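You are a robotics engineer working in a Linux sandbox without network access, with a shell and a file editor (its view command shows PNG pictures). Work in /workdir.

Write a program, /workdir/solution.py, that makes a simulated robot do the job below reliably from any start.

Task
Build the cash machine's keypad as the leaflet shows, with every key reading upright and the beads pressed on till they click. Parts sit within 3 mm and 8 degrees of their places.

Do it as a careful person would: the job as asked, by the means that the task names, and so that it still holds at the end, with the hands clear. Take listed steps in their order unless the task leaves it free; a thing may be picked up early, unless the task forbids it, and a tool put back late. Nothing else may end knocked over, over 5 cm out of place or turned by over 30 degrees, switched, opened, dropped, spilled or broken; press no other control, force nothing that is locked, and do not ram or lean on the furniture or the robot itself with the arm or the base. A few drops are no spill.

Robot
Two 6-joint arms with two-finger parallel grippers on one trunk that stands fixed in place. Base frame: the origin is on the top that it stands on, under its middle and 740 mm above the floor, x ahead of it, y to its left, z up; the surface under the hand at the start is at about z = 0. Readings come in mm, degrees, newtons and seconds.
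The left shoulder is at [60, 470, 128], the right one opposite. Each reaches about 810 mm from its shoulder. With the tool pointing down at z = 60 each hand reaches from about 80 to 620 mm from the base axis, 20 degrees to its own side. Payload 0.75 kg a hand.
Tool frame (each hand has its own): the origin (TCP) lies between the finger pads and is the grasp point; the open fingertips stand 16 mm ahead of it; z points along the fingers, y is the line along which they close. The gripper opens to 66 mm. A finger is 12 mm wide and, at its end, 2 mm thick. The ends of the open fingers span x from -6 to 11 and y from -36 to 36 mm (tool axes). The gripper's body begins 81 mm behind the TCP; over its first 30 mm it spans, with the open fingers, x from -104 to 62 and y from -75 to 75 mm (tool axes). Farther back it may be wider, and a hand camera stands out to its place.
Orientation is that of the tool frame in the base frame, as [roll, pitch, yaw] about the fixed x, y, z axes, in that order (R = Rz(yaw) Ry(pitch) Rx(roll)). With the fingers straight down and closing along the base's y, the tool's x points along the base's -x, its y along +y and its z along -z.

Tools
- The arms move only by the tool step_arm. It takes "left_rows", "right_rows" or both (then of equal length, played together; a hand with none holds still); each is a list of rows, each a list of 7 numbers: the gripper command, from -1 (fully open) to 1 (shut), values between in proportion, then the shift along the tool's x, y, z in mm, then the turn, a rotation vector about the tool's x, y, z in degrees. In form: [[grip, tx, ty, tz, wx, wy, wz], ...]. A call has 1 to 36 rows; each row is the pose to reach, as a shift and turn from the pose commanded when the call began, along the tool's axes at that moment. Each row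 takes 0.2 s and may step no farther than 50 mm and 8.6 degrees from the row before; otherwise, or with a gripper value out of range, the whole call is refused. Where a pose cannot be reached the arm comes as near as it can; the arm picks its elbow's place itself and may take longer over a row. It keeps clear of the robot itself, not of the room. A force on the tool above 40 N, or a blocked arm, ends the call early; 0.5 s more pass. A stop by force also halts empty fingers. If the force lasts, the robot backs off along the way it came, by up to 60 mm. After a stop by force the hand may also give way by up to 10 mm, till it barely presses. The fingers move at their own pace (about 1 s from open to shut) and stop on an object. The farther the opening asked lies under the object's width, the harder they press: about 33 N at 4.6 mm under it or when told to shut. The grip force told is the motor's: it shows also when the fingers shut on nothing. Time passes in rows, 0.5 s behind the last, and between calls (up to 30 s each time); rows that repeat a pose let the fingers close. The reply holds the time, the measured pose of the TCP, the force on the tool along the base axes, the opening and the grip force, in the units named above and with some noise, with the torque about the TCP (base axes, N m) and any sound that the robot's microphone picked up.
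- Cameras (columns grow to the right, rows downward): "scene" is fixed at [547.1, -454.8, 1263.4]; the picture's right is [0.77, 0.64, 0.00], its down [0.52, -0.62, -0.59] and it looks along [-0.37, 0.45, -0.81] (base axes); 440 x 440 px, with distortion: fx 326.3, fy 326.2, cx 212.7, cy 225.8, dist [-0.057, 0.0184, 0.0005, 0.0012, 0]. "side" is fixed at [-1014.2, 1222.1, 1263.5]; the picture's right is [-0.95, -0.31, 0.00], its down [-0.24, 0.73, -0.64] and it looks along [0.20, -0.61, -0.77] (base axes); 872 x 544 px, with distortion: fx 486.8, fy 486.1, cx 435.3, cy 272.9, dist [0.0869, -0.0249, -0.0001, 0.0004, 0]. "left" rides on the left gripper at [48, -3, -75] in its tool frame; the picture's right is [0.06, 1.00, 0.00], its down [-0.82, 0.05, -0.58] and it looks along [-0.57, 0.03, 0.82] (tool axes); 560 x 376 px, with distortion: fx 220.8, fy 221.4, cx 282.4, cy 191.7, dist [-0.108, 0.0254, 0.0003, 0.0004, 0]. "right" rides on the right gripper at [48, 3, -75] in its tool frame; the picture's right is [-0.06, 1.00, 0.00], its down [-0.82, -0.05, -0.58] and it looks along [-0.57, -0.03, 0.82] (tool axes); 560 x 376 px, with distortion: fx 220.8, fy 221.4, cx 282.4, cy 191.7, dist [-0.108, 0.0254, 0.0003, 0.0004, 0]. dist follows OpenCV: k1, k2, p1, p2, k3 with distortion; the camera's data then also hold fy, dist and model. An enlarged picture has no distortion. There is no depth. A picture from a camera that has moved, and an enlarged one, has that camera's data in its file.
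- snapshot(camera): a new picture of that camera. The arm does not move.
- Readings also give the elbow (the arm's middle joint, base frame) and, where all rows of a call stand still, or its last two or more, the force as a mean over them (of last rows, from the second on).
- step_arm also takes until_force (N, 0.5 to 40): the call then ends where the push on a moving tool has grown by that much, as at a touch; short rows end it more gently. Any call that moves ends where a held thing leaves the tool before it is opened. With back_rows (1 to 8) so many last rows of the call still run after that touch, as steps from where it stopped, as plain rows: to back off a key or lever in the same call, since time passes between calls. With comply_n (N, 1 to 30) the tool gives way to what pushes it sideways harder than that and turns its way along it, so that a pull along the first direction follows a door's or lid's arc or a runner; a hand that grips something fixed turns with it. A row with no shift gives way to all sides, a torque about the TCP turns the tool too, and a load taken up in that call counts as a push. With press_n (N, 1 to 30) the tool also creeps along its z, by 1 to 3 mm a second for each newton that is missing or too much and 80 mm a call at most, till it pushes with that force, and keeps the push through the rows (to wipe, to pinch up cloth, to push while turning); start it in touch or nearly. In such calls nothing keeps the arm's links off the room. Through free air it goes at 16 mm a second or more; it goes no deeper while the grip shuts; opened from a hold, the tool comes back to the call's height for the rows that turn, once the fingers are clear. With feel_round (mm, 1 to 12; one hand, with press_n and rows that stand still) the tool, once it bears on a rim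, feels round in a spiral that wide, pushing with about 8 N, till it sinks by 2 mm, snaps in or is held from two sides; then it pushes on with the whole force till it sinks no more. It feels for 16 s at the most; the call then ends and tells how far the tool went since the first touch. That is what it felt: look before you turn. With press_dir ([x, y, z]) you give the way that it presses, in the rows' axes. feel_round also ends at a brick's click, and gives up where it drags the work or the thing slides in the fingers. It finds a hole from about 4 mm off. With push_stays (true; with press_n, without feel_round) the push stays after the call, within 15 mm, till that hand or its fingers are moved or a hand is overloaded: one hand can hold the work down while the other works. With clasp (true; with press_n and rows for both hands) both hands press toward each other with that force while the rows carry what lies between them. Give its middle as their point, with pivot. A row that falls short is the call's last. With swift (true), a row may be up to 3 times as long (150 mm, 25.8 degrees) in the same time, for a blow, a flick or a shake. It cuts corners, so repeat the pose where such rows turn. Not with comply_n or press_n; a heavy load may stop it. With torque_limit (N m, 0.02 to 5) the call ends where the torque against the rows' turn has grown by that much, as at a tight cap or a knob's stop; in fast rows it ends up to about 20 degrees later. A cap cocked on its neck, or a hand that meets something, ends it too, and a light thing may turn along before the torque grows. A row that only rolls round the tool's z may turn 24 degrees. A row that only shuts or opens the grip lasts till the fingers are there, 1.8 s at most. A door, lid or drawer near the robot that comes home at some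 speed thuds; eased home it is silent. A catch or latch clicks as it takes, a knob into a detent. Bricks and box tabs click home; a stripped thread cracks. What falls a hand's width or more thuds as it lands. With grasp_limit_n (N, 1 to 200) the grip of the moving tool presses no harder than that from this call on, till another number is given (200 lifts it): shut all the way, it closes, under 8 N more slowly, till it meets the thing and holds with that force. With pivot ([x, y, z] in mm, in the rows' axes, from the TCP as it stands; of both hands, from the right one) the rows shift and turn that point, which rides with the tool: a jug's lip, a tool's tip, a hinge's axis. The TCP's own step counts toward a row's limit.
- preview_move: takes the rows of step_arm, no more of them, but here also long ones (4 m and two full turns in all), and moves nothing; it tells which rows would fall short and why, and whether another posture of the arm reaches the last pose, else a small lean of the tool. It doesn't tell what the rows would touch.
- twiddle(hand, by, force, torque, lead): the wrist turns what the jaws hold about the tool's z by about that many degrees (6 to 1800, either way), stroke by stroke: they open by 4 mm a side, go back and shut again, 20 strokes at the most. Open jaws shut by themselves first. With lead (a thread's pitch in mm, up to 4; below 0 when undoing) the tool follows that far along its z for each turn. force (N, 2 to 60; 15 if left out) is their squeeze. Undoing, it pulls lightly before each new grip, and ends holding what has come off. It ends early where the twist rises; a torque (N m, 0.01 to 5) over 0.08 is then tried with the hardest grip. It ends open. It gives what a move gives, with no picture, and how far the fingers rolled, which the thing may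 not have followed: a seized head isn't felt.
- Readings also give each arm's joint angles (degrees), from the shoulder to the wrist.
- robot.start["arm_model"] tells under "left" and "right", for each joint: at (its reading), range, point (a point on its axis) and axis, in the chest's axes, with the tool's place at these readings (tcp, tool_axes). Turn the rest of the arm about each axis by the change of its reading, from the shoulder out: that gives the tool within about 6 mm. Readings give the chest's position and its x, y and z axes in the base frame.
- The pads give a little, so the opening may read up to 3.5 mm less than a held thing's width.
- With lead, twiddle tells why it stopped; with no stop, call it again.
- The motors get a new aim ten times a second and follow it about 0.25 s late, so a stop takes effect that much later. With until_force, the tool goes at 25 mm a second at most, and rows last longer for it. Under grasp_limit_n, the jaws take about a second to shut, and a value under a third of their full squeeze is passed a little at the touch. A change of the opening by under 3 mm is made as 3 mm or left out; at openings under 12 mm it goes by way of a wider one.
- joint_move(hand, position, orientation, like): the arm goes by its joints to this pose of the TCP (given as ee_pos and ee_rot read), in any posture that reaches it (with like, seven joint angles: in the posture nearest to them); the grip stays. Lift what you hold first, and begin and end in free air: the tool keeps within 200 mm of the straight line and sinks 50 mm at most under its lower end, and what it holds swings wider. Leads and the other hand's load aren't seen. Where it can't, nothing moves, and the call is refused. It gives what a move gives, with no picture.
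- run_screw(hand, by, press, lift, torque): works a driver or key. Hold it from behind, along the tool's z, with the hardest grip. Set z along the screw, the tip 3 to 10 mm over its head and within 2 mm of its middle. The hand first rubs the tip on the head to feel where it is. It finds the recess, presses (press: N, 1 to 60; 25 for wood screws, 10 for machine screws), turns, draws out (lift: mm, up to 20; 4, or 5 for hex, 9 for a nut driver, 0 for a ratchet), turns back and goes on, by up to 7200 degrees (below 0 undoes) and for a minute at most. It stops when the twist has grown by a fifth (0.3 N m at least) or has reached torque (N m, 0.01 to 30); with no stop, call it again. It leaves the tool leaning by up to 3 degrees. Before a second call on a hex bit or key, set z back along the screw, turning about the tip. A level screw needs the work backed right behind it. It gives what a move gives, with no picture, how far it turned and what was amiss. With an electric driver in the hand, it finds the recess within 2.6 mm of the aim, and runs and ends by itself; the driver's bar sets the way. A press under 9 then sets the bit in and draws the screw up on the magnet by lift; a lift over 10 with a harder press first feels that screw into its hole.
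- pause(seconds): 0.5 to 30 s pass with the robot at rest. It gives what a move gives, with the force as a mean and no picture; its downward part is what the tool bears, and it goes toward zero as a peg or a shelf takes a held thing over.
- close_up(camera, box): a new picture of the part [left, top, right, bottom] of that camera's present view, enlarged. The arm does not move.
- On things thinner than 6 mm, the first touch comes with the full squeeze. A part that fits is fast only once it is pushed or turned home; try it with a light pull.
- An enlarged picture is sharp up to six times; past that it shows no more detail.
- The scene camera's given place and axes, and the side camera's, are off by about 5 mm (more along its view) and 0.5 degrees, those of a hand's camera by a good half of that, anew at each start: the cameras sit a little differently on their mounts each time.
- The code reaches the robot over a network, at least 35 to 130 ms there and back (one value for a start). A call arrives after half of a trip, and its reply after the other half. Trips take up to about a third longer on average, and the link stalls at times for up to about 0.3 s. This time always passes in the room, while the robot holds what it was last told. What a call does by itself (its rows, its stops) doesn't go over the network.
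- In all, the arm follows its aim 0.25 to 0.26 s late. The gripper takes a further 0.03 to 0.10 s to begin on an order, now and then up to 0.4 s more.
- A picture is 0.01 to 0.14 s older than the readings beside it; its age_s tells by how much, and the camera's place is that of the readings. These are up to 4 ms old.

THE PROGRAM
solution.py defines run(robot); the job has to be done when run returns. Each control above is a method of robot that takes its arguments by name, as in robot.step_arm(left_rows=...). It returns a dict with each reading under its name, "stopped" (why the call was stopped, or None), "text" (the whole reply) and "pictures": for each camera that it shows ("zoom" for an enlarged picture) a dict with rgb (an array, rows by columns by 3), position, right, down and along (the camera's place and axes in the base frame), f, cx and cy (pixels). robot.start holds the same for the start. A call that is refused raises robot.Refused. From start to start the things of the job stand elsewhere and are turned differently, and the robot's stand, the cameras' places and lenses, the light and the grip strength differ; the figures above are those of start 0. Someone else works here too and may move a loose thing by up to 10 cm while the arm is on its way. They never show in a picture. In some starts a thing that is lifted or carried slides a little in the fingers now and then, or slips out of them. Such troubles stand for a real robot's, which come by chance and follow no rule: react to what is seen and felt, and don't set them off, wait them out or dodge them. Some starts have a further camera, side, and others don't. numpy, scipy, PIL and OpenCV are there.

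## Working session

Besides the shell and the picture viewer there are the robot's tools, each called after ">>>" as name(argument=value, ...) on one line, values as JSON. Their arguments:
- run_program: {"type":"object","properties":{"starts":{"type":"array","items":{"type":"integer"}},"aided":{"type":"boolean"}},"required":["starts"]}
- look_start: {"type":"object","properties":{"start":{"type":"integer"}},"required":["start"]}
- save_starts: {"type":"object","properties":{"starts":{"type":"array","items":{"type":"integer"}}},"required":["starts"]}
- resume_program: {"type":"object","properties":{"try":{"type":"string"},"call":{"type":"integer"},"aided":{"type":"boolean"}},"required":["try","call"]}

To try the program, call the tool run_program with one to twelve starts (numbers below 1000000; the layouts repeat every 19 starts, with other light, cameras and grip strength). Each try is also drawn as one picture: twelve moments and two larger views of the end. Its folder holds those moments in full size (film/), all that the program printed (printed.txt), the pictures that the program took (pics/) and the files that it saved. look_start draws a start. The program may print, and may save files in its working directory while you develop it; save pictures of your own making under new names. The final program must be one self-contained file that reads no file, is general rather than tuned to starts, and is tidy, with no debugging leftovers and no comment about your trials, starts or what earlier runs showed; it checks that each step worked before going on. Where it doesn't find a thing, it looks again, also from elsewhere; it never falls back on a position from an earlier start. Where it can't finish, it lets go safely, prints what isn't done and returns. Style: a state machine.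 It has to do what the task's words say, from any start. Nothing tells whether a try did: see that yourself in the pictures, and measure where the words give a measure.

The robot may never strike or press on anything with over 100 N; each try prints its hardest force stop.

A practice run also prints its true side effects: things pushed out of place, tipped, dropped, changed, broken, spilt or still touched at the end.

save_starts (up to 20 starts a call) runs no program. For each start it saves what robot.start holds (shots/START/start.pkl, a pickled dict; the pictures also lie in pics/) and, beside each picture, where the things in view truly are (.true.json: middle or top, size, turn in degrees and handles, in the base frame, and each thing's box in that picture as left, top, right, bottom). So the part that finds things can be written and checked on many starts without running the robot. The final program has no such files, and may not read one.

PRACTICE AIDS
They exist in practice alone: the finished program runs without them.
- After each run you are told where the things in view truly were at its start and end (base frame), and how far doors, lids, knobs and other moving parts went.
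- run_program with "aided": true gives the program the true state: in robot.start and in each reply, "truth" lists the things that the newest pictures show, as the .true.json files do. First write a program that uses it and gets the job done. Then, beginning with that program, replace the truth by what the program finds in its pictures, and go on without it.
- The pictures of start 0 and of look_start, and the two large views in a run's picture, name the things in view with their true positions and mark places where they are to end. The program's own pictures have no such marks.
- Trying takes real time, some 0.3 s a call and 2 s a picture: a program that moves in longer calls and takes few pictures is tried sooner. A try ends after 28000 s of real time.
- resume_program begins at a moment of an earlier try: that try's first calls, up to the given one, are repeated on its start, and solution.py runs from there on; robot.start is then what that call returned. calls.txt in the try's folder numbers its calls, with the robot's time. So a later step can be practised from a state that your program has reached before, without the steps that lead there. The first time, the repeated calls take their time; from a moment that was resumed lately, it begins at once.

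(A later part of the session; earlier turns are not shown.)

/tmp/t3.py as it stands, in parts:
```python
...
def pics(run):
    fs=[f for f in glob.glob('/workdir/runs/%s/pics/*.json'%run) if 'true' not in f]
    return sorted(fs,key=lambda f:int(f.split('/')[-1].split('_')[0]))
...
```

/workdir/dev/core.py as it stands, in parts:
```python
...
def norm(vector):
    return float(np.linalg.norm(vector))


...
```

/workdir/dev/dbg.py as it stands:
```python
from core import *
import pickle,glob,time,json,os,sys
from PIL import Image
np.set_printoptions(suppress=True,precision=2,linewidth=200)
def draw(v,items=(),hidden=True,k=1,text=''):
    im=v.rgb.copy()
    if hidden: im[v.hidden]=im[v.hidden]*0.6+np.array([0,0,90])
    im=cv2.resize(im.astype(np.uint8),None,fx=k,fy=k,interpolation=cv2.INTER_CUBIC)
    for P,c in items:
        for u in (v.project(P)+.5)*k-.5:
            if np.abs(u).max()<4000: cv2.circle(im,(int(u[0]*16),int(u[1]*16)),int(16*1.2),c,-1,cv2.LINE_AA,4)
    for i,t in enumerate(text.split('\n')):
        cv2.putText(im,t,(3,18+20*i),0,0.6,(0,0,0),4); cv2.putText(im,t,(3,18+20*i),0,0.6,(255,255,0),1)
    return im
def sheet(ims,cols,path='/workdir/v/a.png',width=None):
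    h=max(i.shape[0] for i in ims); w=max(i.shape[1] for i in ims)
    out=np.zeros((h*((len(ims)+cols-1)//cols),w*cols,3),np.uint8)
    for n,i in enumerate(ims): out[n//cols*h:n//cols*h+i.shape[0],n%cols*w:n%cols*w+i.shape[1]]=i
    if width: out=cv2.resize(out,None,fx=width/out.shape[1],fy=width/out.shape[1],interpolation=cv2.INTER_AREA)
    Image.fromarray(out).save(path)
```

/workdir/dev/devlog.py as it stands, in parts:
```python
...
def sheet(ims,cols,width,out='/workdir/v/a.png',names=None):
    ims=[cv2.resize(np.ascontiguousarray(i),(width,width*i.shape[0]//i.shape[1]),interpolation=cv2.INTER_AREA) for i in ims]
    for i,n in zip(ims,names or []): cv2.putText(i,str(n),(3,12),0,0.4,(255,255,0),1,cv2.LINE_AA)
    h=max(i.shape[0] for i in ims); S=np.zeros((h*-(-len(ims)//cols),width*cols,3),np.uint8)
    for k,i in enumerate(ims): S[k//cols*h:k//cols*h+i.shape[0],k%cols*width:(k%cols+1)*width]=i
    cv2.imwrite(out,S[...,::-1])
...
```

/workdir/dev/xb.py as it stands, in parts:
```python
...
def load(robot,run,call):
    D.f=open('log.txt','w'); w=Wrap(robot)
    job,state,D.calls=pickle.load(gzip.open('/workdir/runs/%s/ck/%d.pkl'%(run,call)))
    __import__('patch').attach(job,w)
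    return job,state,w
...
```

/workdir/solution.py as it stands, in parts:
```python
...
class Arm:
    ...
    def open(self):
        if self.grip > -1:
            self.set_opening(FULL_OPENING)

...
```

```bash
cd /workdir; cat > /tmp/t6.py <<'E'
exec(open('/tmp/t3.py').read().split("ims,names=")[0])
import cv2,os
ims,names=[],[]
runs=sorted(os.path.basename(r) for r in glob.glob('/workdir/runs/04[12]_start*') if glob.glob(r+'/pics/*zoom.png'))
print(runs)
for run in runs:
    fs=pics(run)
    z=[f for f in fs if 'zoom' in f]
    ims.append(np.array(Image.open(z[-1][:-5]+'.png').convert('RGB'))); names.append(run[-3:]+' '+z[-1].split('/')[-1][:-5])
devlog.sheet(ims,4,400,names=names)
E
python3 /tmp/t6.py; sed -n 2640,2768p solution.py
```

```text
['041_start854', '041_start855', '041_start857', '041_start858', '041_start859', '041_start861', '041_start862', '041_start863', '041_start865', '042_start867', '042_start870', '042_start872', '042_start874', '042_start876', '042_start877']
            arm.slide(hold.tool_for(shifted(seat, aside - push)), 4, True)
            stops.append(hold.frame[2, 3] - seat[2, 3])
            if stops[-1] < (np.clip(max(stops) - 2.1, 1.0, 2.5) if kind in RECESSES else 0.45 * ENTRY[kind]):
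                break
            arm.slide(hold.tool_for(shifted(seat, hover)), 4)
        else:
            raise Trouble("the %s does not go into its seat" % kind)
        if kind == "bead":
            return State.PRESS
        self.let_go(self.move.put)
        return State.CHECK

    def press(self):
        """Pushes a bead home while it is held, or with the fingertips if it has been left without a click."""
        arm, held = self.arm, self.hold is not None
        if not held:
            axes = self.move.put.tool[:3, :3]
            touch = np.array([np.clip(-40 * axes[2, 0], -4.5, 4.5), 0, TIP])
            tool = pose(apply(self.bench.base @ seat_of(self.step), Z * (HALF["bead"][2] + 2)) - axes @ touch, axes)
            self.hands.travel(arm, shifted(tool, 25 * Z))
            arm.set_opening(2 * BORE)
            self.hands.glance(arm)
            arm.settle(shifted(tool, 4 * Z), 0.7, 2.5)
            arm.slide(tool, 4, True)
        arm.push(26 if held else 32)
        if held:
            self.let_go(self.move.put)
        else:
            self.hands.withdraw()
            arm.set_opening(self.move.put.opening)
        return State.CHECK

    def measure(self, part, name):
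        """Whether a part lies in a seat, and its pose (None if it is not seen there). It is looked at from where
        the hand is and, if that leaves doubt, from two more sides."""
        arm, kind, seat = self.hands.busy, part.kind, self.bench.base @ seat_of(name)
        radius, lenient, seen = HALF[kind][0] + 22, self.attempts["misfit", name] > 1, []
        for look in range(3):
            if look:
                toward = turn(Z * 120) @ unit((seen[-1].eye - seat[:3, 3]) * (1, 1, 0)) + 1.7 * Z
                views = self.hands.look_at(seat[:3, 3], radius, toward)
            else:
                views = [self.hands.glance(arm), arm.picture(seat[:3, 3], radius)]
            correction = seat @ inverse(self.find_seat(views, name, part.solids(seat)))
            for view in views_of(kind, views):
                view.camera = correction @ view.camera
                seen.append(view)
            fit = refit(seen, kind, seat, (4, 4, 3, 2, 2, 2.5), sunk=0.0 if kind in ("frame", "bead") else ENTRY[kind] + 5)
            if fit:
                error = step_to(fit.pose, seat)
                height = 1.3 if kind in RECESSES and not lenient else 2.6
                if norm(error[:3]) < (7 if lenient or kind == "bead" else 4.5) and norm(error[3:5]) < 2.4 and error[5] < height:
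                    return True, fit.pose
        return False, fit and fit.pose

    def check(self):
        """Makes sure that the part which was just left lies in its seat."""
        part, seat = self.part, self.bench.base @ seat_of(self.step)
        sits, frame = self.measure(part, self.step)
        if part.kind == "bead" and self.hands.link.clicked:
            self.clicked.add(self.step)
        elif not sits:
            self.attempts["misfit", self.step] += 1
            if frame is None:
                return self.lose(part, True)
            part.pose = frame
            return State.CHOOSE
        elif part.kind == "bead":
            part.pose = seat
            return State.DIAGNOSE
        return self.accept(flat(*frame[:2, 3], seat[2, 3], yaw_of(frame)) if part.kind == "frame" else seat)

    def accept(self, frame):
        self.part.pose, self.part.name, self.part.seated = frame, self.step, True
        return State.CHOOSE

    def diagnose(self):
        """A bead that gave no click is pressed again, unless its narrow end is down: then it has to be turned over."""
        part = self.part
        evidence = self.scout.look_for_top(part.pose, unit((part.place - self.bench.base[:3, 3]) * (1, 1, 0)) + 0.35 * Z)
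        if evidence > -0.04 and self.allowed(("press", self.move.put), 2):
            return State.PRESS
        if evidence < 0.04 and self.allowed(("turn", self.step), 2):
            part.pose = part.pose @ OVER
            return State.CHOOSE
        return self.accept(part.pose)

    def review(self):
        """Looks at every key once more; one that has been disturbed is seated anew."""
        if not self.allowed("review", 3):
            return State.END
        for name in reversed(KEY_SEATS):
            part = self.bench.part(name)
            if norm((self.hands.busy.tool[:3, 3] - part.place)[:2]) > 45:
                self.hands.look_at(part.place, 35)
            sits, frame = self.measure(part, name)
            if not sits:
                part.seated = False
                if frame is None:
                    return self.lose(part, True)
                part.pose = frame
                return State.CHOOSE
        return State.END

    def recover(self):
        """Frees the hand after a step went wrong: a part that is still held goes back, one that fell is looked for."""
        hold, stance, self.stance = self.hold, self.stance, None
        if hold:
            hold.arm.set_opening(0)
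            if hold.arm.opening < 8:
                hold.part.pose, self.hold = hold.frame, None
                self.hands.withdraw()
                return self.lose(hold.part, True)
            if self.allowed(hold, 1):
                hold.lift()
                hold.set_down(hold.origin)
            elif self.allowed(hold, 3):
                hold.lower()
            self.let_go()
        elif self.hands.busy:
            self.hands.withdraw()
        self.failed += [stance] if stance else []
        if stance and not self.allowed(("trouble", self.part), 2):
            return self.lose(self.part)
        return State.SURVEY if self.bench.base is None else State.CHOOSE


def run(robot):
    Job(robot).run()
```

View /workdir/v/a.png

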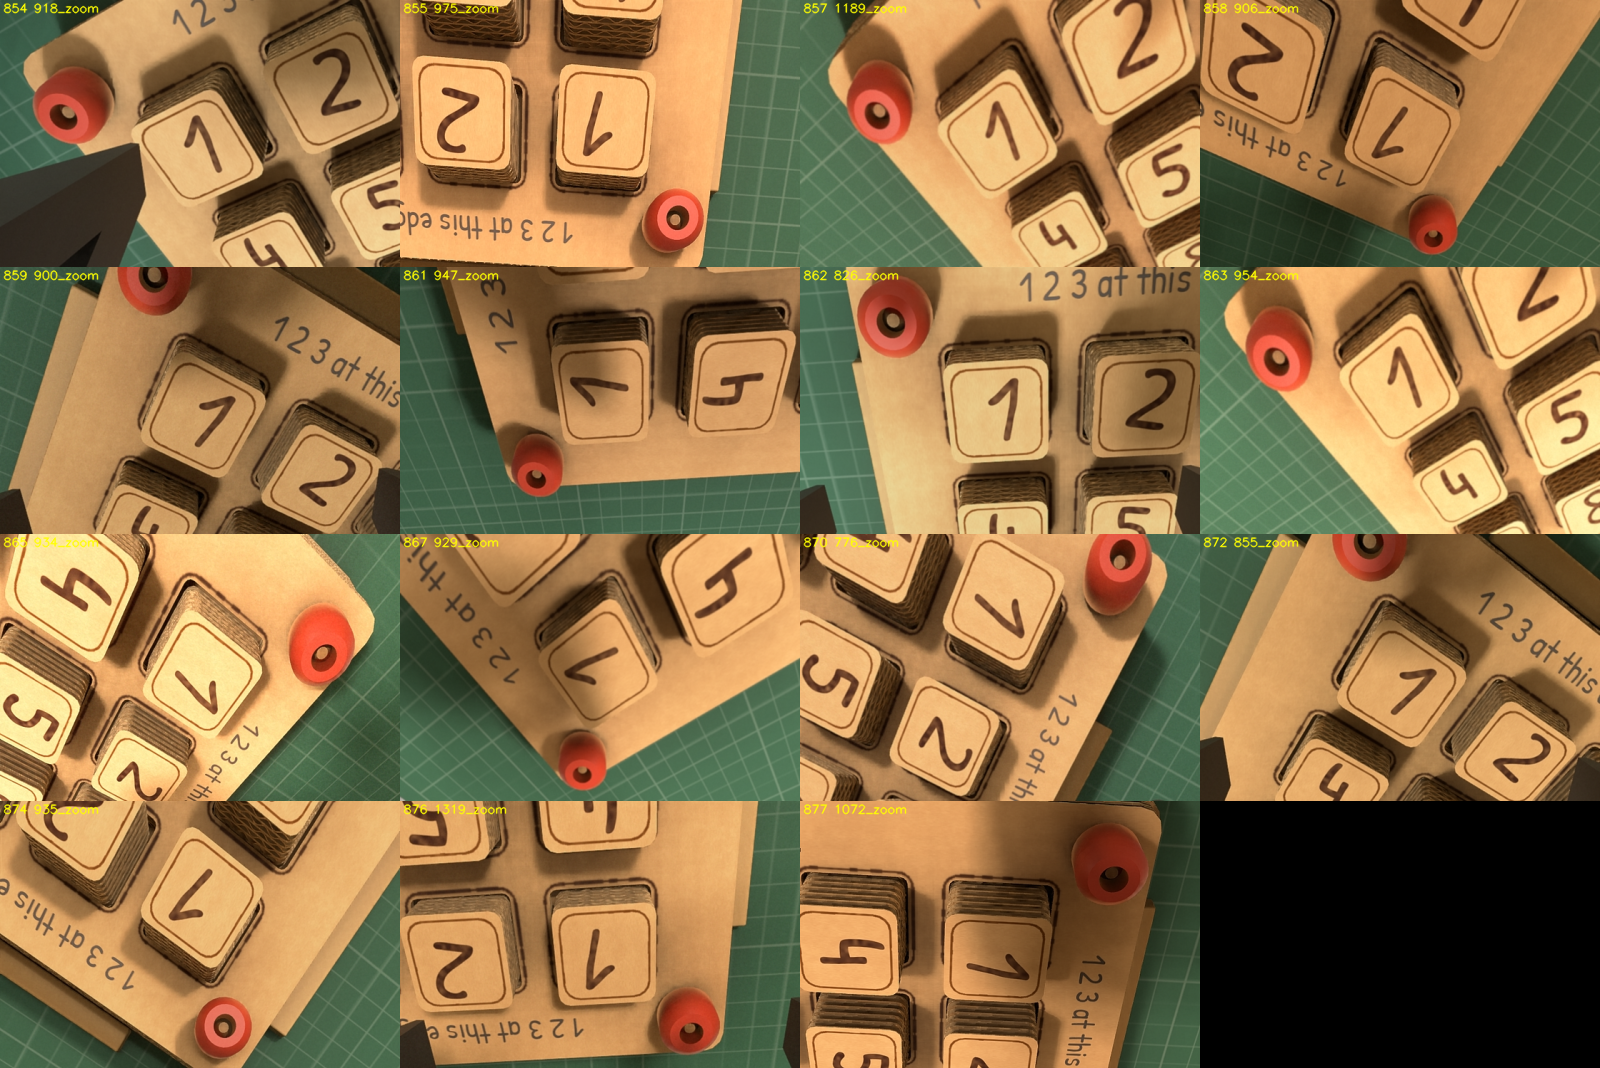

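```bash
cd /workdir; cat > /tmp/t7.py <<'E'
exec(open('/tmp/t3.py').read().split("ims,names=")[0])
import cv2,os
def hit(j,z):
    p=np.array(j['position']); a=np.array(j['along'])+np.array(j['right'])*(280-j['cx'])/j['f']+np.array(j['down'])*(188-j['cy'])/j['f']; return (p+a*(z-p[2])/a[2])[:2]
def num(f): return int(f.split('/')[-1].split('_')[0])
for run,(xb,yb) in {'041_start861':(None,None),'042_start870':(330,-60)}.items():
    fs=pics(run); J=[json.load(open(f)) for f in fs]
    if xb is None:
        z=[i for i in range(len(fs)) if 'zoom' in fs[i]][-1]; h=hit(J[z],48); print('key1 at',h); xb,yb=h[0]-38,h[1]-66
    out=[]
    for f,j in zip(fs,J):
        if 'zoom' in f and num(f)<420:
            h=hit(j,22)
            if np.linalg.norm(h-(xb-32,yb-56))<24: out.append((num(f),np.round(h-(xb-32,yb-56)).astype(int).tolist()))
    print(run,xb,yb,out)
E
python3 /tmp/t7.py
```

```text
key1 at [318.14415005  51.72660614]
041_start861 280.1441500454331 -14.273393864613062 [(253, [4, 13]), (264, [4, 13]), (270, [2, 9]), (277, [1, 13])]
042_start870 330 -60 [(163, [3, -2]), (171, [4, -2]), (181, [3, -3]), (186, [-3, 1]), (253, [22, 4]), (261, [19, -5])]
```

```bash
cd /workdir; cat > /tmp/t8.py <<'E'
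exec(open('/tmp/t7.py').read().split("for run,")[0])
ims,names=[],[]
def add(run,n,kind='zoom'):
    ims.append(np.array(Image.open('/workdir/runs/%s/pics/%03d_%s.png'%(run,n,kind)).convert('RGB'))); names.append('%s %d'%(run[-3:],n))
add('041_start861',277); add('042_start870',186); add('042_start870',261)
run='042_start874'; fs=pics(run); J=[json.load(open(f)) for f in fs]
ks=[i for i in range(len(fs)) if 'zoom' in fs[i] and np.linalg.norm(hit(J[i],48)-(242,106))<12]
add(run,num(fs[ks[-1]]))
devlog.sheet(ims,2,520,names=names)
E
python3 /tmp/t8.py
```

```text
(no output)
```

View /workdir/v/a.png

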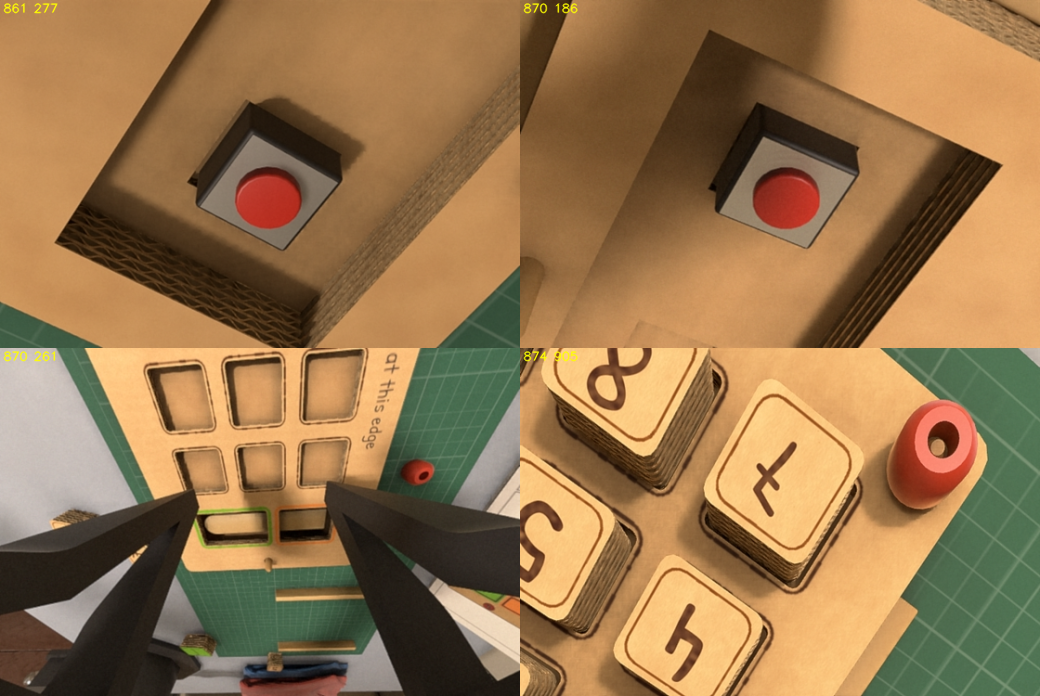

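```bash
cd /workdir; head -c 600 runs/042_start876/calls.txt; echo; for r in runs/04[12]_start*; do [ -s $r/calls.txt ] && echo "$r calls $(wc -l < $r/calls.txt) | $(grep -ci 'stop' $r/calls.txt) | $(tr '\n' ';' < $r/printed.txt)"; done; grep -n "Trouble(" solution.py | cut -c1-170; grep -n "def lose" -A22 solution.py; grep -n "The keypad is built" -B14 -A6 solution.py
```

```text
1 1.6 s pause
2 1.6 s snapshot
3 3.2 s pause
4 3.3 s snapshot
5 5.8 s step_arm
6 9.2 s step_arm
7 11.6 s step_arm
8 11.6 s snapshot
9 13.5 s step_arm
10 13.5 s snapshot
11 15.4 s step_arm
12 15.4 s snapshot
13 17.3 s step_arm
14 17.4 s snapshot
15 20.2 s step_arm
16 20.3 s snapshot
17 22.1 s step_arm
18 22.2 s snapshot
19 24.1 s step_arm
20 24.1 s snapshot
21 26.0 s step_arm
22 26.0 s snapshot
23 29.4 s step_arm
24 31.7 s step_arm
25 31.8 s snapshot
26 33.6 s step_arm
27 33.7 s snapshot
28 35.6 s step_arm
29 35.6 s snapshot
30 37.5 s step_arm
31 37.5 s snapshot
32 40.2 s step_arm
33 40.2 s sna
runs/041_start854 calls 862 | 0 | Trouble at 3: the fingers did not close on the key;Trouble at 3: the fingers did not close on the key;The keypad is built.;
runs/041_start855 calls 918 | 0 | The keypad is built.;
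runs/041_start857 calls 1129 | 0 | The keypad is built.;
runs/041_start858 calls 849 | 0 | The keypad is built.;
runs/041_start859 calls 845 | 0 | The keypad is built.;
runs/041_start861 calls 892 | 0 | The keypad is built.;
runs/041_start862 calls 771 | 0 | The keypad is built.;
runs/041_start863 calls 896 | 0 | The keypad is built.;
runs/041_start865 calls 876 | 0 | Trouble at frame: the fingers sit too low on the frame;Trouble at bead 2: the fingers sit too low on the bead;The keypad is built.;
runs/042_start867 calls 871 | 0 | Trouble at 7: a move of the right arm was cut short;The keypad is built.;
runs/042_start870 calls 720 | 0 | The keypad is built.;
runs/042_start872 calls 800 | 0 | The keypad is built.;
runs/042_start874 calls 879 | 0 | The keypad is built.;
runs/042_start876 calls 1255 | 0 | The keypad is built.;
runs/042_start877 calls 1012 | 0 | The keypad is built.;
492:class Trouble(Exception):
597:            raise Trouble("a move of the %s arm was cut short" % self.side)
1788:    raise Trouble("no free way for the %s arm" % arm.side)
1900:        raise Trouble("no way to look at a spot")
2359:            raise Trouble("the %s does not sit in the fingers as it should" % kind)
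2558:            raise Trouble("the fingers did not close on the %s" % part.kind)
2578:        raise Trouble("something is in the fingers' way")
2593:            raise Trouble("the spot for the %s is not free" % part.kind)
2622:                raise Trouble("the arm cannot hold the %s level over its seat" % self.part.kind)
2634:            raise Trouble("the fingers sit too low on the %s" % kind)
2646:            raise Trouble("the %s does not go into its seat" % kind)
2527:    def lose(self, part, fell=False):
2528-        self.losses += 1
2529-        self.scout.relocate(part, fell)
2530-        return State.CHOOSE
2531-
2532-    def pick(self):
2533-        """Looks at the part once more, takes it and lifts it."""
2534-        arm, part = self.arm, self.part
2535-        stance = self.stance = self.move.pick
2536-        arm.set_opening(stance.opening)
2537-        self.hands.travel(arm, stance.tool @ pose(-Z * STANDOFF))
2538-        views = [self.hands.glance(arm), arm.picture(part.place, HALF[part.kind][0] + 22)]
2539-        frame = fit_lying(views_of(part.kind, views), part.kind, stance.frame, self.bench.levels(part.place))
2540-        if frame is None:
2541-            return self.lose(part)
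2542-        if part.kind in PEN_INSET and frame[2, 2] > 0.8:
2543-            score, name, upright = read_face(views[1], frame, part.kind)
2544-            if score > 0.75 and (name != part.name or norm(step_to(upright, frame)) > 1):
2545-                self.bench.parts.remove(part)
2546-                self.scout.add(Part(part.kind, upright, name))
2547-                return State.CHOOSE
2548-        change = step_to(frame, stance.frame)
2549-        part.pose = stance.frame = frame
2443-        self.clicked = set()
2444-        self.step = self.part = self.move = self.stance = self.hold = None
2445-
2446-    def run(self, state=State.SURVEY):
2447-        """Steps through the states. However the job ends, the hands let go and are parked."""
2448-        while state is not State.END:
2449-            try:
2450-                state = getattr(self, state.name.lower())()
2451-            except Exception as trouble:
2452-                print("Trouble at %s: %s" % (self.step or "the start", trouble))
2453-                state = State.RECOVER if self.allowed("recovery", 30) else State.END
2454-        for action in ([self.hold.lower, self.let_go] if self.hold else []) + [self.hands.rest]:
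2455-            with contextlib.suppress(Exception):
2456-                action()
2457:        print("Not done: " + ", ".join(self.undone()) if self.undone() else "The keypad is built.")
2458-
2459-    @property
2460-    def arm(self):
2461-        return self.move.pick.arm
2462-
2463-    def allowed(self, what, limit):
```

```bash
cd /workdir; cat dev/replay.py | head -70; cat dev/near.py | head -40
```

```text
"replays the surveys of a real run offline"
from rv import *
import glob,re,core
def mount(side): return pose((48,3*(1 if side=='right' else -1),-75),Rotation.from_euler('xyz',(-35.1,0,93.45 if side=='right' else 86.55),degrees=True).as_matrix())
def surveys(run):
    fs=sorted((f.split('/')[-1][:-5] for f in glob.glob('/workdir/runs/%s/pics/*.json'%run) if 'true' not in f and 'scene' not in f and 'side' not in f),key=lambda f:int(f.split('_')[0]))
    seq=''.join('z' if 'zoom' in f else 's' for f in fs); out=[]
    for m in re.finditer('s{16,}',seq):
        names=fs[m.start():m.end()-(m.end()<len(seq))]
        out.append(names[-16:])
    return out
class Fake:
    def __init__(s,run): s.run=run; s.queue=[]
    def pause(s,**k):
        r={'text':''}
        for side in ('left','right'):
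            t=camera_pose(pic(s.run,'000_'+side))@inverse(mount(side))
            r.update({side+'_ee_pos':t[:3,3],side+'_ee_rot':Rotation.from_matrix(t[:3,:3]).as_euler('xyz',degrees=True),side+'_gripper_width':66,side+'_ft_force':[0,0,0]})
        return r
    def snapshot(s,camera): return {'text':'','pictures':{camera:pic(s.run,s.queue.pop(0) if s.queue else '000_'+camera)}}
def job_for(run):
    f=Fake(run); j=Job(f); j.hands.travel=lambda *a,**k:None
    for a in j.hands.arms: a.given_mount=mount(a.side)
    return j,f
import sys,re,glob,collections
for f in sorted(sum([glob.glob('/workdir/runs/%s_start*/log.txt'%r) for r in sys.argv[1:]],[])):
    L=open(f).read().split('\n'); step=None; downs=collections.Counter(); moves=collections.Counter(); st=collections.Counter(); notes=[]
    for l in L:
        if l.startswith('== '): st[l.split()[1]]+=1
        if l.startswith(' move '): step=re.match(r' move (.*?) (left|right)',l)[1]; moves[step]+=1; c=float(l.split()[-1]); c<1 and notes.append('caution %s %.1f'%(step,c))
        if l.startswith('   down'): downs[step]+=1
        if l.startswith('CHECK') and re.search(r' 2 \[',l): notes.append('look3 '+l[6:14])
        if l.startswith(('TROUBLE','NO MOVE')): notes.append(l[:60])
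        if 'BLOCKED' in l: notes.append('blocked '+str(step))
    ids=sum(l.startswith(' identify') for l in L)
    print(f.split('/')[-2][:3],f.split('start')[1][:3],'surveys',st['SURVEY'],'ids',ids,'diag',st['DIAGNOSE'],'downs',{k:v for k,v in downs.items() if v>3},'moves',{k:v for k,v in moves.items() if v>3},notes)
```

```bash
cd /workdir; sed -n 2549,2600p solution.py; cat > /tmp/t9.py <<'E'
exec(open('/tmp/t7.py').read().split("for run,")[0])
import re
runs=sorted(os.path.basename(r) for r in glob.glob('/workdir/runs/04[12]_start*') if glob.glob(r+'/pics/*zoom.png'))
for run in runs:
    fs=pics(run); seq=''.join('z' if 'zoom' in f else 's' for f in fs)
    print(run,[(num(fs[m.start()]),len(m[0])) for m in re.finditer('s{14,}',seq)],len(fs))
run='041_start854'; fs=pics(run); J=[json.load(open(f)) for f in fs]
out=[]
for f,j in zip(fs,J):
    if 'zoom' in f and 240<num(f)<620:
        h=hit(j,20)
        if not out or np.linalg.norm(h-out[-1][1])>16: out.append([num(f),h,1])
        else: out[-1][2]+=1
print(' '.join('%d:(%d,%d)x%d'%(n,*h,c) for n,h,c in out))
E
python3 /tmp/t9.py
```

```text
        part.pose = stance.frame = frame
        if (norm(change[3:]) > 5 or norm(change[:3]) > 8) and self.allowed(("replan", part), 2):
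            return State.CHOOSE
        self.attempts["replan", part] = 0
        self.close_in(stance)
        in_hand = inverse(arm.tool) @ frame
        arm.set_opening(0)
        if not -4 < arm.opening - stance.grasp.width < 2:
            arm.set_opening(stance.opening)
            raise Trouble("the fingers did not close on the %s" % part.kind)
        self.hold = Hold(self.hands, part, stance, in_hand)
        if part.kind == "frame":
            self.bench.suspect(part.solids()[0])
        self.hold.lift()
        self.stance, part.doubtful = self.move.put, False
        return State.SEAT if self.move.final else State.STAGE

    def close_in(self, stance):
        """Brings the open fingers round a part; where they meet something, once more and less wide."""
        arm = stance.arm
        for narrow in (False, True):
            arm.settle(stance.tool @ pose(-Z * 16), 1.5, 3, 2, 10)
            if narrow:
                stance.gap = 2.3
                arm.set_opening(stance.opening)
            arm.settle(stance.tool, 1.0, 1.0, 7)
            miss = step_to(arm.tool @ pose(Z * TIP), stance.tool @ pose(Z * TIP))
            if norm(miss[3:5]) < 3.5 and miss[5] < 3.5:
                return
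        raise Trouble("something is in the fingers' way")

    def let_go(self, stance=None):
        """Opens the fingers as far as a stance has room for, and draws them back."""
        hold, self.hold = self.hold, None
        hold.part.pose = hold.frame
        hold.arm.set_opening((stance or hold.origin).opening)
        self.hands.withdraw()

    def stage(self):
        """Leaves the part on a free spot of the mat, from where another grasp or the other hand can go on."""
        part, frame = self.part, self.move.put.frame
        self.hold.set_down(self.move.put)
        if self.hold.frame[2, 3] > frame[2, 3] + 7:
            self.bench.suspect(apply(frame, CORNERS * (HALF[part.kind] + 15)))
            raise Trouble("the spot for the %s is not free" % part.kind)
        self.let_go(self.move.put)
        frame = pose(part.place, levelled(frame)[:3, :3])
        part.pose = shifted(frame, Z * (MAT_TOP - lowest(part.kind, frame)))
        if part.kind == "key" and part.name is None:
            self.scout.relocate(part)
        return State.CHOOSE

041_start854 [(0, 23)] 318
041_start855 [(0, 23), (310, 17)] 376
041_start857 [(0, 23)] 374
041_start858 [(0, 23), (656, 17)] 320
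041_start859 [(0, 23)] 306
041_start861 [(0, 23), (173, 17)] 330
041_start862 [(0, 23)] 276
041_start863 [(0, 23)] 322
041_start865 [(0, 23)] 325
042_start867 [(0, 23)] 299
042_start870 [(0, 23)] 266
042_start872 [(0, 23)] 280
042_start874 [(0, 23), (165, 17)] 330
042_start876 [(0, 23), (599, 17)] 456
042_start877 [(0, 23), (585, 17)] 396
246:(398,210)x1 253:(243,-165)x3 274:(364,-63)x8 320:(404,-300)x2 332:(331,-66)x2 348:(381,166)x2 360:(393,59)x2 384:(342,-29)x1 398:(388,73)x1 404:(433,164)x2 415:(270,60)x1 433:(266,75)x1 438:(480,188)x1 447:(479,211)x1 452:(353,-122)x1 468:(339,-112)x1 475:(317,-65)x1 494:(338,-109)x1 498:(245,171)x2 511:(369,41)x2 523:(212,-76)x2 537:(367,4)x2 549:(281,265)x2 569:(271,279)x3 586:(278,302)x1 592:(368,-41)x2 605:(474,316)x2
```

```bash
cd /workdir; cat > /tmp/t10.py <<'E'
exec(open('/tmp/t7.py').read().split("for run,")[0])
import re
ims,names=[],[]
for run,n in (('041_start855',310),('041_start858',656),('041_start861',173),('042_start874',165),('042_start876',599),('042_start877',585)):
    fs=pics(run); J=[json.load(open(f)) for f in fs]
    ks=[i for i,f in enumerate(fs) if 'zoom' in f and num(f)<n][-5:]
    for i in ks:
        ims.append(np.array(Image.open(fs[i][:-5]+'.png').convert('RGB'))); names.append('%s %d (%d,%d)'%(run[-3:],num(fs[i]),*hit(J[i],16)))
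devlog.sheet(ims,5,300,names=names)
E
python3 /tmp/t10.py; grep -n "def relocate" -A32 solution.py
```

```text
2180:    def relocate(self, part, fell=False):
2181-        """Forgets a part and looks for it where it was last. On card its colour is no help, so its edges are traced."""
2182-        self.bench.parts = [other for other in self.bench.parts if other is not part]
2183-        middle = np.concatenate(part.solids()).mean(0)
2184-        point = np.r_[middle[:2], self.bench.levels(middle)[0] + 10]
2185-        self.bench.fallen = point if fell else None
2186-        if part.kind != "frame":
2187-            self.identify(point)
2188-        if part.kind == "frame" or part.kind != "bead" and self.bench.on_card(point, 70 * fell):
2189-            for spin in (0, 60, 30):
2190-                if part.kind in self.missing():
2191-                    self._trace(part, point, spin)
2192-
2193-    def _trace(self, lost, point, spin):
2194-        views, wide = [], lost.kind == "frame"
2195-        for bearing in range(spin, 360, 120):
2196-            with contextlib.suppress(Trouble):
2197-                toward = unit(turn(Z * bearing) @ X + (3 if wide else 1.2) * Z)
2198-                views.append(self.hands.look_at(point, 70, toward, 120 * wide)[0 if wide else 1])
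2199-        if len(views) > 1:
2200-            fit = fit_fallen(lost.kind, views, self.bench.terrain(caution=0), lost.pose)
2201-            if fit.support > (0.52 if lost.kind == "stick" else 0.62) and fit.seen > 0.5:
2202-                self.add(self._part_at(lost.kind, fit.pose, views, views))
2203-
2204-    def add(self, part):
2205-        """Enters a part that was seen, in place of what was known of it; returns False for a seated one."""
2206-        for other in self.bench.parts:
2207-            if other.seated and (other.kind == part.kind and norm(other.place - part.place) < 8 or other.name == part.name):
2208-                return False
2209-        complete = part.kind not in self.missing()
2210-        for other in [other for other in self.bench.parts if not other.seated]:
2211-            alike, near = other.kind == part.kind, norm(other.place - part.place) < 15
2212-            if other.doubtful and (near or alike and complete):
```

View /workdir/v/a.png

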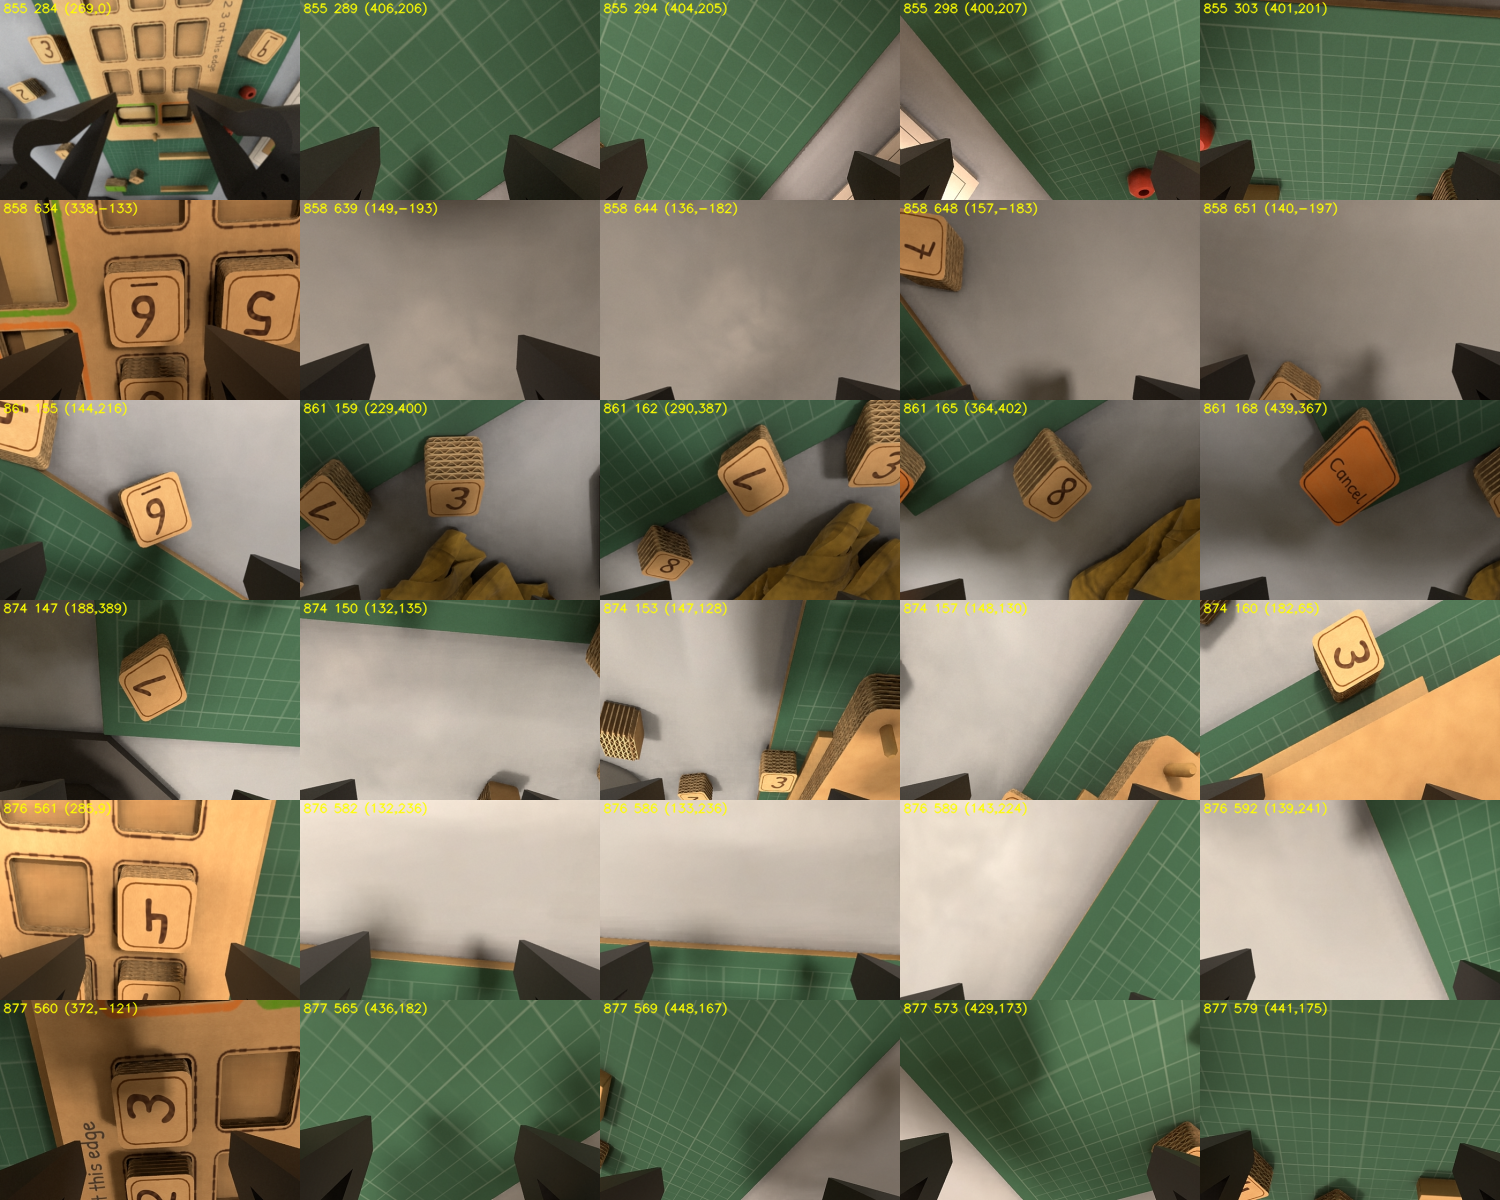

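```bash
cd /workdir; cat > /tmp/t11.py <<'E'
exec(open('/tmp/t7.py').read().split("for run,")[0])
ims,names=[],[]
run='041_start854'; fs=pics(run); J=[json.load(open(f)) for f in fs]
for i,f in enumerate(fs):
    if 'zoom' in f and 545<num(f)<602:
        ims.append(np.array(Image.open(f[:-5]+'.png').convert('RGB'))); names.append('%d (%d,%d)'%(num(f),*hit(J[i],16)))
devlog.sheet(ims,4,380,names=names)
E
python3 /tmp/t11.py
```

```text
(no output)
```

View /workdir/v/a.png

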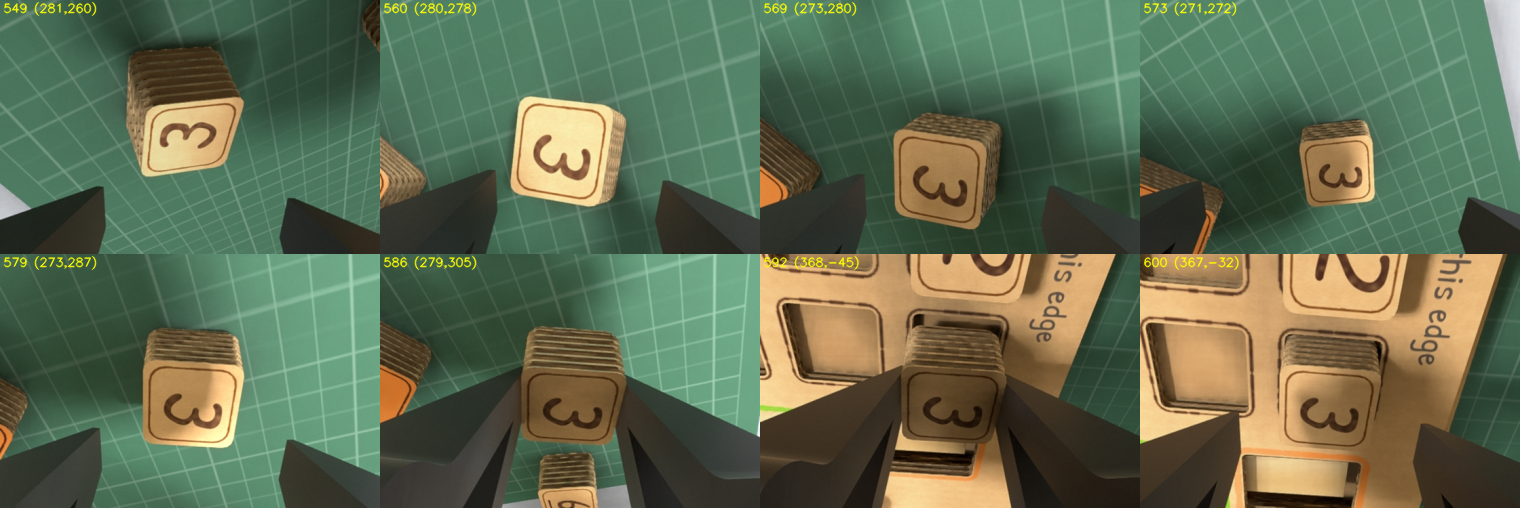

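```bash
cd /workdir; cmp solution.py /tmp/solution_041.py && cmp solution.py runs/042_start877/solution.py && echo "same as tried"; grep -nE "^(import|from) " solution.py; grep -nE "open\(|truth|pickle|np\.load|imread|imwrite|#dbg|devlog|TODO|start [0-9]|trial" solution.py; grep -n "print(" solution.py; python3 -m py_compile solution.py && echo compiles
```

```text
same as tried
10:import collections
11:import contextlib
12:import copy
13:import enum
14:import functools
15:import itertools
16:import math
17:import re
18:from dataclasses import dataclass
20:import cv2
21:import numpy as np
22:from scipy.ndimage import gaussian_filter1d
23:from scipy.spatial.transform import Rotation
644:    def open(self):
1867:            arm.open()
1898:            arm.open()
2452:                print("Trouble at %s: %s" % (self.step or "the start", trouble))
2457:        print("Not done: " + ", ".join(self.undone()) if self.undone() else "The keypad is built.")
compiles
```

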